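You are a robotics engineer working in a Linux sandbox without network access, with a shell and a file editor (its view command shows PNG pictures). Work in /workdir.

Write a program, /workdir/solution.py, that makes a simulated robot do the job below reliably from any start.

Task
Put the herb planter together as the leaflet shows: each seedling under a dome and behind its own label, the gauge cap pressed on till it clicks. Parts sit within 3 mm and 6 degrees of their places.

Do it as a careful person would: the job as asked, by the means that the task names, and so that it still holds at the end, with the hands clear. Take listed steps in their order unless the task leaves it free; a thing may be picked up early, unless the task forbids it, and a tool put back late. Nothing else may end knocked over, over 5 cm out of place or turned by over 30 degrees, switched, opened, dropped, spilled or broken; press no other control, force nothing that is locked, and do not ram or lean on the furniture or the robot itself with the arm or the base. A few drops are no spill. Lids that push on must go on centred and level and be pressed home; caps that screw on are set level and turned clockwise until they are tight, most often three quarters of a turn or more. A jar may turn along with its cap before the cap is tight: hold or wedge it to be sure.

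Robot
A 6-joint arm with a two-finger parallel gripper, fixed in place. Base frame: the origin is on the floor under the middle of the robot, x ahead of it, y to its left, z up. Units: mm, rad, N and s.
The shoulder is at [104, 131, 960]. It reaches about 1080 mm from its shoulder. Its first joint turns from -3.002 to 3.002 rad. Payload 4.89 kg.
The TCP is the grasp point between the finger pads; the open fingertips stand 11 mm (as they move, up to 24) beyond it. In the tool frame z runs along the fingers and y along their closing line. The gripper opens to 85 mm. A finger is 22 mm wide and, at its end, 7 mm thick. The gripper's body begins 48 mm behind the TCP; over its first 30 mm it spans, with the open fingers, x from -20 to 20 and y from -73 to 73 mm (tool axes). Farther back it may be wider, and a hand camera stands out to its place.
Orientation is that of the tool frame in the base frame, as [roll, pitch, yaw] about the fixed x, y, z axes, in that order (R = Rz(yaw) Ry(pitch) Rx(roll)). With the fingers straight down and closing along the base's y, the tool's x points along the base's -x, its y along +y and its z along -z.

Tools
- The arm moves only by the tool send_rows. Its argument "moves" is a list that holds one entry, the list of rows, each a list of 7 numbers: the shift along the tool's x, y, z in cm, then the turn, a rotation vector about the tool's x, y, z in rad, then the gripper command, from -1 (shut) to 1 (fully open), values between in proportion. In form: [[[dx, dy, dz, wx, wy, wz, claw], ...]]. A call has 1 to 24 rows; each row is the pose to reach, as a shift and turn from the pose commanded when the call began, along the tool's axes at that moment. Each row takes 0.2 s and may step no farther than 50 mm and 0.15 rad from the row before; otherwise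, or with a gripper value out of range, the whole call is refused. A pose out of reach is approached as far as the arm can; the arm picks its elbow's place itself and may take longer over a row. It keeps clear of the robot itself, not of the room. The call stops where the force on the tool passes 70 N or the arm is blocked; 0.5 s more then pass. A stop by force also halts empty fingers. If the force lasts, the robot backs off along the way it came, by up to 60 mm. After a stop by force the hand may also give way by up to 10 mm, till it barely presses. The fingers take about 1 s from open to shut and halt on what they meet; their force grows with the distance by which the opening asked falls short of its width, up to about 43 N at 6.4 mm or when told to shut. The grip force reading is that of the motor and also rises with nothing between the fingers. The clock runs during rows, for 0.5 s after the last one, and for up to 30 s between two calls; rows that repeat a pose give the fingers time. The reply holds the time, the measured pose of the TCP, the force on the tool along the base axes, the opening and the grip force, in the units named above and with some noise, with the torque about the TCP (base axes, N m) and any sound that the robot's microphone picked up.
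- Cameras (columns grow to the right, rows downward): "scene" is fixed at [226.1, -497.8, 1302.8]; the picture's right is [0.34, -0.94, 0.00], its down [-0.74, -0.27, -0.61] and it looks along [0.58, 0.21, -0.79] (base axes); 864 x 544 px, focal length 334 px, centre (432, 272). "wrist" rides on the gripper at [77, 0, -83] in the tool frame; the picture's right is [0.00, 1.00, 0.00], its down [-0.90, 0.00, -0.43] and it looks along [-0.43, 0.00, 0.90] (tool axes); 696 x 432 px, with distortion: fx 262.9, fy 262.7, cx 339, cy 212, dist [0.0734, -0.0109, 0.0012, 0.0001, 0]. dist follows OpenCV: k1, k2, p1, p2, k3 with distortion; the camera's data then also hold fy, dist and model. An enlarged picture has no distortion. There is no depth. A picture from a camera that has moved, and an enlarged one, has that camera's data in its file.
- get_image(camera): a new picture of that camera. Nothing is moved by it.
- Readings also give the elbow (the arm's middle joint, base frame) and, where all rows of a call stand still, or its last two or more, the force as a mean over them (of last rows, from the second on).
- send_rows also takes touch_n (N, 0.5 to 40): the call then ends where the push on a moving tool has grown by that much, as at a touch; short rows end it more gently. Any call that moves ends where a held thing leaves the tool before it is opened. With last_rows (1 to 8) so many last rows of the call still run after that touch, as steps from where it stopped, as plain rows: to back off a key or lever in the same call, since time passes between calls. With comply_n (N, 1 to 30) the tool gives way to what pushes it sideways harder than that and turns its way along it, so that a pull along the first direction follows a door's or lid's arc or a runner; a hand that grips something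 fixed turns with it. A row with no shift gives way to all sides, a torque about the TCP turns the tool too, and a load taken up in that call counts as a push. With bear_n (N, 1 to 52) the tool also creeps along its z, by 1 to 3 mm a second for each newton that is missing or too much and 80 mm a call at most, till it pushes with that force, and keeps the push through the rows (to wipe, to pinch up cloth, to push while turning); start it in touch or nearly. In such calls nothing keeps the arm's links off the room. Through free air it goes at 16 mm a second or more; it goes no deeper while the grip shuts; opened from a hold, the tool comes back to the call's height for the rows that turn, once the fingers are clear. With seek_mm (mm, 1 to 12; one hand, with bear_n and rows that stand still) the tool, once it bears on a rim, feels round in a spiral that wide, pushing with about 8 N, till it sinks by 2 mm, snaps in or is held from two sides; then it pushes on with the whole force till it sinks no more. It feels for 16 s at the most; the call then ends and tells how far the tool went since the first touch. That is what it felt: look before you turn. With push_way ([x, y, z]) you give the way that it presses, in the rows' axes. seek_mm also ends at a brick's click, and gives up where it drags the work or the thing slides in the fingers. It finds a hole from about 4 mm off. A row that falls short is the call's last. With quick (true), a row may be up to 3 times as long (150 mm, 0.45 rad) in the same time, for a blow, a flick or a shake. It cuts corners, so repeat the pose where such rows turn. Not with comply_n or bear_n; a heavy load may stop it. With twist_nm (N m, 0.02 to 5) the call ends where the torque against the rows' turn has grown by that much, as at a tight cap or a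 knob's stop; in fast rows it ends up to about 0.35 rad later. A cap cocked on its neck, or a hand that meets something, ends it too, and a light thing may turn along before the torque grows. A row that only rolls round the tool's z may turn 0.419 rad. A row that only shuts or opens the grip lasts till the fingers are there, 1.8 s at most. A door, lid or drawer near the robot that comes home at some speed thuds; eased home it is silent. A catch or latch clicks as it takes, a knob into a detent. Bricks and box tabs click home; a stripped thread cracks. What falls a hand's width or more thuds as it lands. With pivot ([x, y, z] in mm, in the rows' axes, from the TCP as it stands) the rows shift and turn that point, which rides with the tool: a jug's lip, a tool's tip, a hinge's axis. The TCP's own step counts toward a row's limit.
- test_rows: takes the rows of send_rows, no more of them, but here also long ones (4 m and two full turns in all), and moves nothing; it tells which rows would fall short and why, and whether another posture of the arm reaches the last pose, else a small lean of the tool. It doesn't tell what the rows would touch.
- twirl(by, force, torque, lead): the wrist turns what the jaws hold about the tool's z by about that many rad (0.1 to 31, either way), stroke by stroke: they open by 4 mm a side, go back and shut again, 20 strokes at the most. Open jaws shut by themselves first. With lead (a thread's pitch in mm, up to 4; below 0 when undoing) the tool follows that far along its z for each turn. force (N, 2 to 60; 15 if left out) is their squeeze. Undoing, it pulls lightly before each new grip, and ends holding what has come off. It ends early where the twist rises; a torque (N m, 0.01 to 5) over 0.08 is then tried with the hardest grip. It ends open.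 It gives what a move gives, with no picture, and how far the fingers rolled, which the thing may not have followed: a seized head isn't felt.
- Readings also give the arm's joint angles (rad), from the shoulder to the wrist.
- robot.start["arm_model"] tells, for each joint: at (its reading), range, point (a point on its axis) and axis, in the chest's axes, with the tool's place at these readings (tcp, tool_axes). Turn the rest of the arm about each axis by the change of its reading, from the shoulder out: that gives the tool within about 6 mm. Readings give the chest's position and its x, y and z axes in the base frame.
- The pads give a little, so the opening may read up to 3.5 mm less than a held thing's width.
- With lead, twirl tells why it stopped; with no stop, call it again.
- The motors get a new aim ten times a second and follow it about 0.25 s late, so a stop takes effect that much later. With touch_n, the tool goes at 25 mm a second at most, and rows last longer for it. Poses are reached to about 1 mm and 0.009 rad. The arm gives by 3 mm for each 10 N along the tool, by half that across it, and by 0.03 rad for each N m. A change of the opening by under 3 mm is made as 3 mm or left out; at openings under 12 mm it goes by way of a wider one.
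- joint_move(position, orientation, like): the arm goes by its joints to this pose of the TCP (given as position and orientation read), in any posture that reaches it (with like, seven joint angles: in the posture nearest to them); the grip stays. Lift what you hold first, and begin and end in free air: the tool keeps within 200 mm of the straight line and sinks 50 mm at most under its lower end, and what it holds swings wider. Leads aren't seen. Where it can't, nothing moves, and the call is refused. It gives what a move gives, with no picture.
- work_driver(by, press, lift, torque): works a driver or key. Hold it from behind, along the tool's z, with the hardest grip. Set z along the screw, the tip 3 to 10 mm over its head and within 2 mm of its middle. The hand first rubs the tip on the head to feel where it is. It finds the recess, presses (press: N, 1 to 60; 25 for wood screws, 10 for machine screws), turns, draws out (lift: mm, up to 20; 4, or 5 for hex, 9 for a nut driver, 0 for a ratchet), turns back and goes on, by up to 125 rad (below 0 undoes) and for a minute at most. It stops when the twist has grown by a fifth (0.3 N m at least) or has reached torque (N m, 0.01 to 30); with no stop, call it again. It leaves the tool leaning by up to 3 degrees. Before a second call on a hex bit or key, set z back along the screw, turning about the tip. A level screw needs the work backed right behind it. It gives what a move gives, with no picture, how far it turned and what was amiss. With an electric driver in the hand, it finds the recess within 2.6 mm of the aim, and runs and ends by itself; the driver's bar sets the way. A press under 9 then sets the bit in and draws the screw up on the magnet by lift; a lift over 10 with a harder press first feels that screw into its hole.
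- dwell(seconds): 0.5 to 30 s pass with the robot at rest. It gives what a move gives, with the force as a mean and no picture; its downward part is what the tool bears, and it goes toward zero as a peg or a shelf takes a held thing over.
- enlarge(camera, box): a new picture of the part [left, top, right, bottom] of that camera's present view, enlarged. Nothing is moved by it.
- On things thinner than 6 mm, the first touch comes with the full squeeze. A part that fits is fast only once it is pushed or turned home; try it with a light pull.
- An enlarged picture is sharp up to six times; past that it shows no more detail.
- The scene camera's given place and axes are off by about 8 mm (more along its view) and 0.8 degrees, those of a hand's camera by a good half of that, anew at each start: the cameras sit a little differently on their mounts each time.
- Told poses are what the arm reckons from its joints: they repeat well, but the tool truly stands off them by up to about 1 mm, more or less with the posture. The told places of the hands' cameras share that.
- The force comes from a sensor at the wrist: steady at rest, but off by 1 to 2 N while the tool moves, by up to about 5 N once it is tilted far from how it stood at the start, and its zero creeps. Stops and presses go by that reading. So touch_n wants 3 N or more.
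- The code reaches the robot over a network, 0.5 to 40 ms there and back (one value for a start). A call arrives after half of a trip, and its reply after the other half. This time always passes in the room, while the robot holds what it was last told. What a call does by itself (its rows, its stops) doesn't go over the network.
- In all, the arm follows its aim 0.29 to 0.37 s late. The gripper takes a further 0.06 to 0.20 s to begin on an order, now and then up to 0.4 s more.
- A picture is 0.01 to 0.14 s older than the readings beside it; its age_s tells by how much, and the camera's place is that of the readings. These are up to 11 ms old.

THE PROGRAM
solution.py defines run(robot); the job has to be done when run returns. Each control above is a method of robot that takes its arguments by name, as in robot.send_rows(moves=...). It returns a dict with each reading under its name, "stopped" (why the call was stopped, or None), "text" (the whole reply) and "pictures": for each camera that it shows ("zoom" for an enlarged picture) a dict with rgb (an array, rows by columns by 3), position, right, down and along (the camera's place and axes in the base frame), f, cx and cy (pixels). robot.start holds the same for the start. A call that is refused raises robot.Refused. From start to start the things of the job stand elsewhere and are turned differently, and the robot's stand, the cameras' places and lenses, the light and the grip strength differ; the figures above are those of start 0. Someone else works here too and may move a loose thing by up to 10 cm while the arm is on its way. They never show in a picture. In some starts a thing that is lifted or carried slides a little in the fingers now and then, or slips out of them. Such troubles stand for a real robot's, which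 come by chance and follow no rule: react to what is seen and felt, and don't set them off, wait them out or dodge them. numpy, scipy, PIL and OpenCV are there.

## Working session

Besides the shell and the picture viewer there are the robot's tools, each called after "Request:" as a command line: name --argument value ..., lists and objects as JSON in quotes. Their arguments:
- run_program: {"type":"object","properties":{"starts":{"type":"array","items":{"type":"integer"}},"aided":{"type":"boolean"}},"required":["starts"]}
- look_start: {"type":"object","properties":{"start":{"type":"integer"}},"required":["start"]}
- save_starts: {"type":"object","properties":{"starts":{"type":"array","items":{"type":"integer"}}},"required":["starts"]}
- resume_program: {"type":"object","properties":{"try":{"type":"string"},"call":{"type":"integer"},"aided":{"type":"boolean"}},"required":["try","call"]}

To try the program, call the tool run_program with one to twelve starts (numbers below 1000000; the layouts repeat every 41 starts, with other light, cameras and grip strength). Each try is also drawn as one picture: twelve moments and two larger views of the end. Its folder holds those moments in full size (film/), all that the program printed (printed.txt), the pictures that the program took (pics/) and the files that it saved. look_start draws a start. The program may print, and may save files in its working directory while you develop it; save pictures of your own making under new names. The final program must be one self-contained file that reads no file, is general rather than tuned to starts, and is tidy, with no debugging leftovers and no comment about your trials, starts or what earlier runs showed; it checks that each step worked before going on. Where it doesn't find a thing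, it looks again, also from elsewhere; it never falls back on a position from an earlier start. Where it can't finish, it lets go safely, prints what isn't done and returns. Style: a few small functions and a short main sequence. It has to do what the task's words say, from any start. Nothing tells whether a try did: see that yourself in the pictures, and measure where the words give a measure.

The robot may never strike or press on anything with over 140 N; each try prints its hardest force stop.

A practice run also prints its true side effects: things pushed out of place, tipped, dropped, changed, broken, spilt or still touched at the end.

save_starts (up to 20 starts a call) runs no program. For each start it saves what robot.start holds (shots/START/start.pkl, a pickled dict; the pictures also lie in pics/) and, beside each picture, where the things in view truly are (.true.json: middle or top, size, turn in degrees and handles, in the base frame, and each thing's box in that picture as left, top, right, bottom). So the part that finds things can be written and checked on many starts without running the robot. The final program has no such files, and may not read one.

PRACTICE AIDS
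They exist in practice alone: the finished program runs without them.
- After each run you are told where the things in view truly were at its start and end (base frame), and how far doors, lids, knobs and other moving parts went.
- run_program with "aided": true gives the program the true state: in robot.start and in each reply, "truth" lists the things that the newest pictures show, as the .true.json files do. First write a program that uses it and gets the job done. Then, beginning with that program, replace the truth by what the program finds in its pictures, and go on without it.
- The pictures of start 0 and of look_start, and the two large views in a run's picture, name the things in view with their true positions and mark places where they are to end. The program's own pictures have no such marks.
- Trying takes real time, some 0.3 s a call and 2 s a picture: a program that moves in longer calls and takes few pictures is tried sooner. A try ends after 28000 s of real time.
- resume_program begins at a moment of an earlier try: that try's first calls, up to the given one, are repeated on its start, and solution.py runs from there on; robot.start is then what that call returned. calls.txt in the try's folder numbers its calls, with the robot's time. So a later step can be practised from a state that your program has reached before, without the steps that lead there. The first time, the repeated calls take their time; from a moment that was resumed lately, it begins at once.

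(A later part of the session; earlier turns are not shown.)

View /workdir/tmp/ends.png

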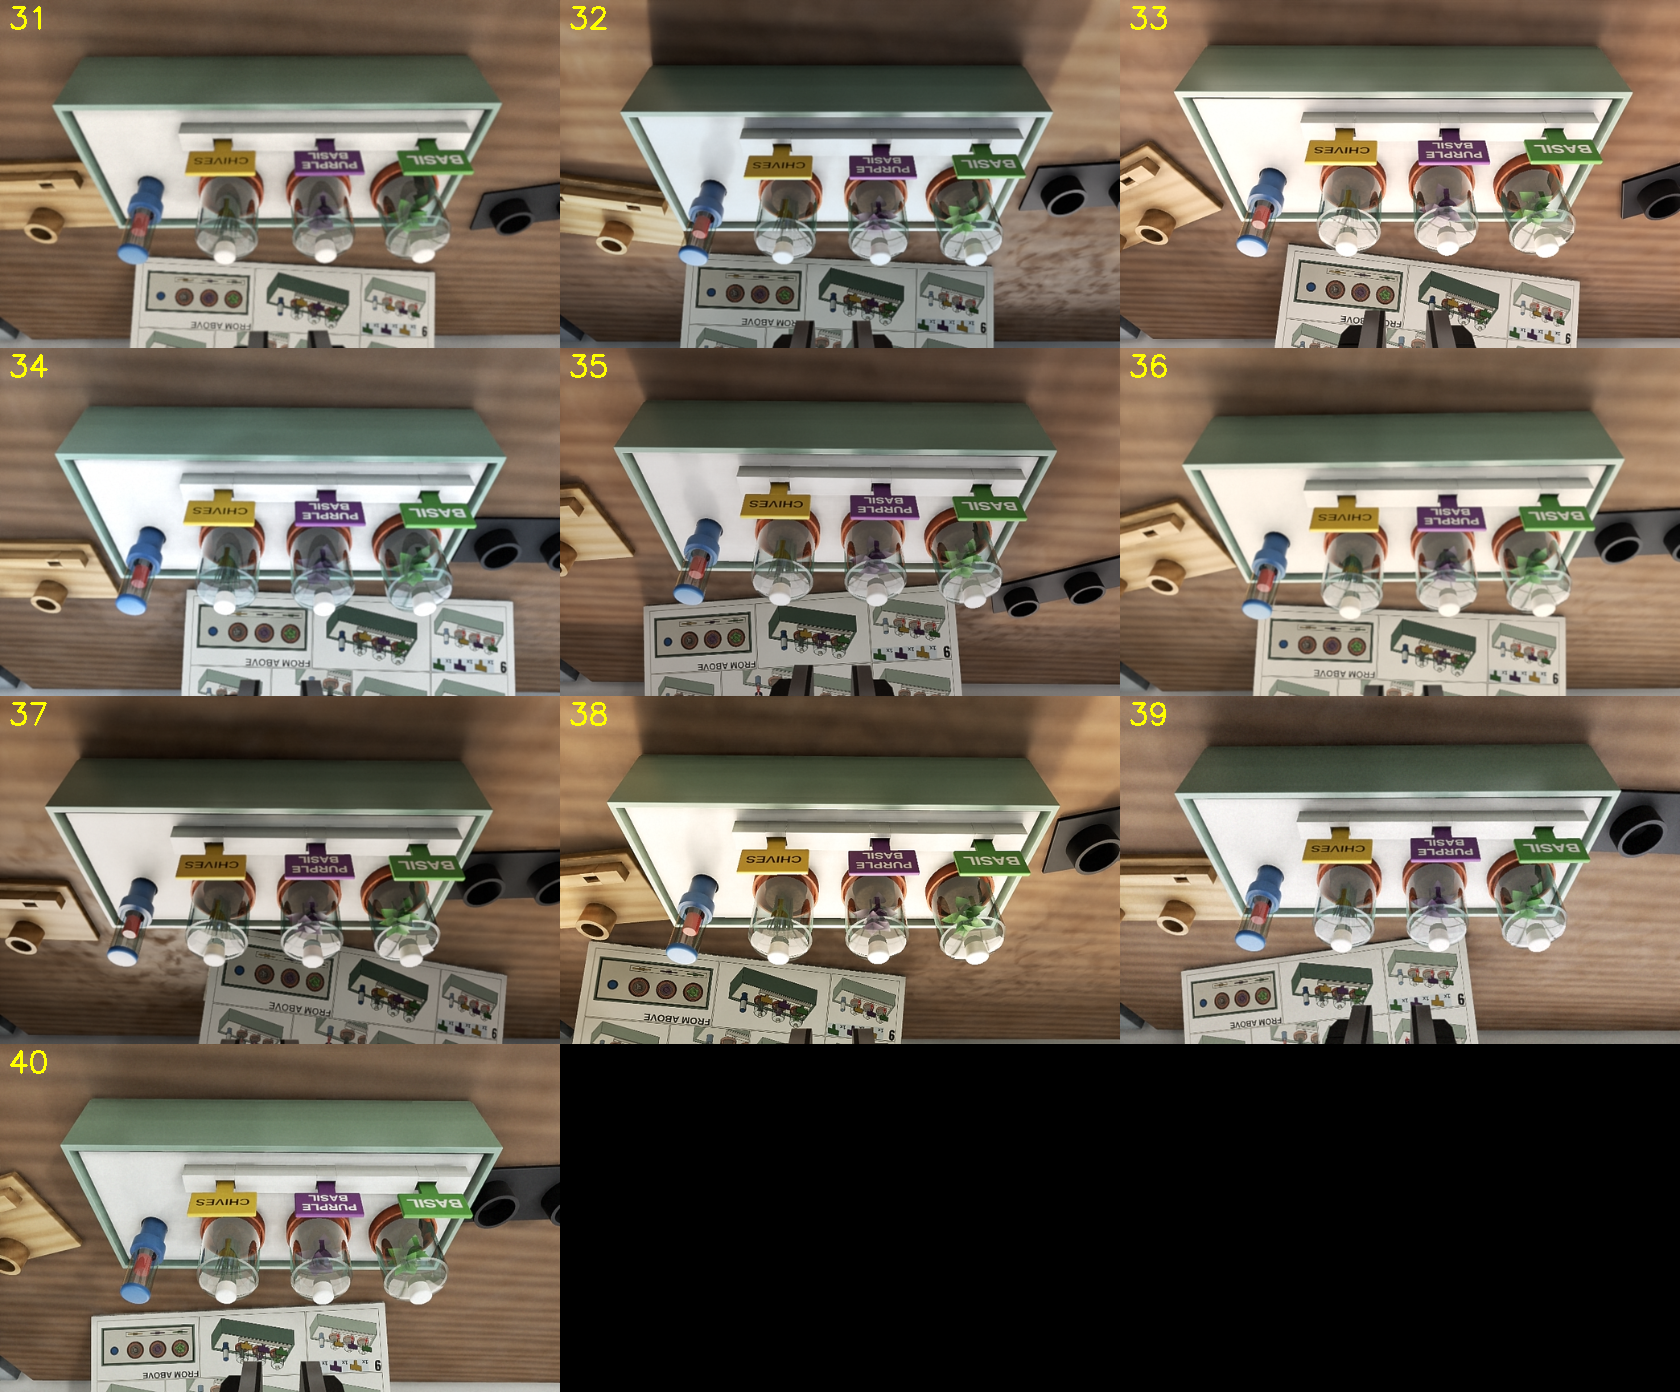

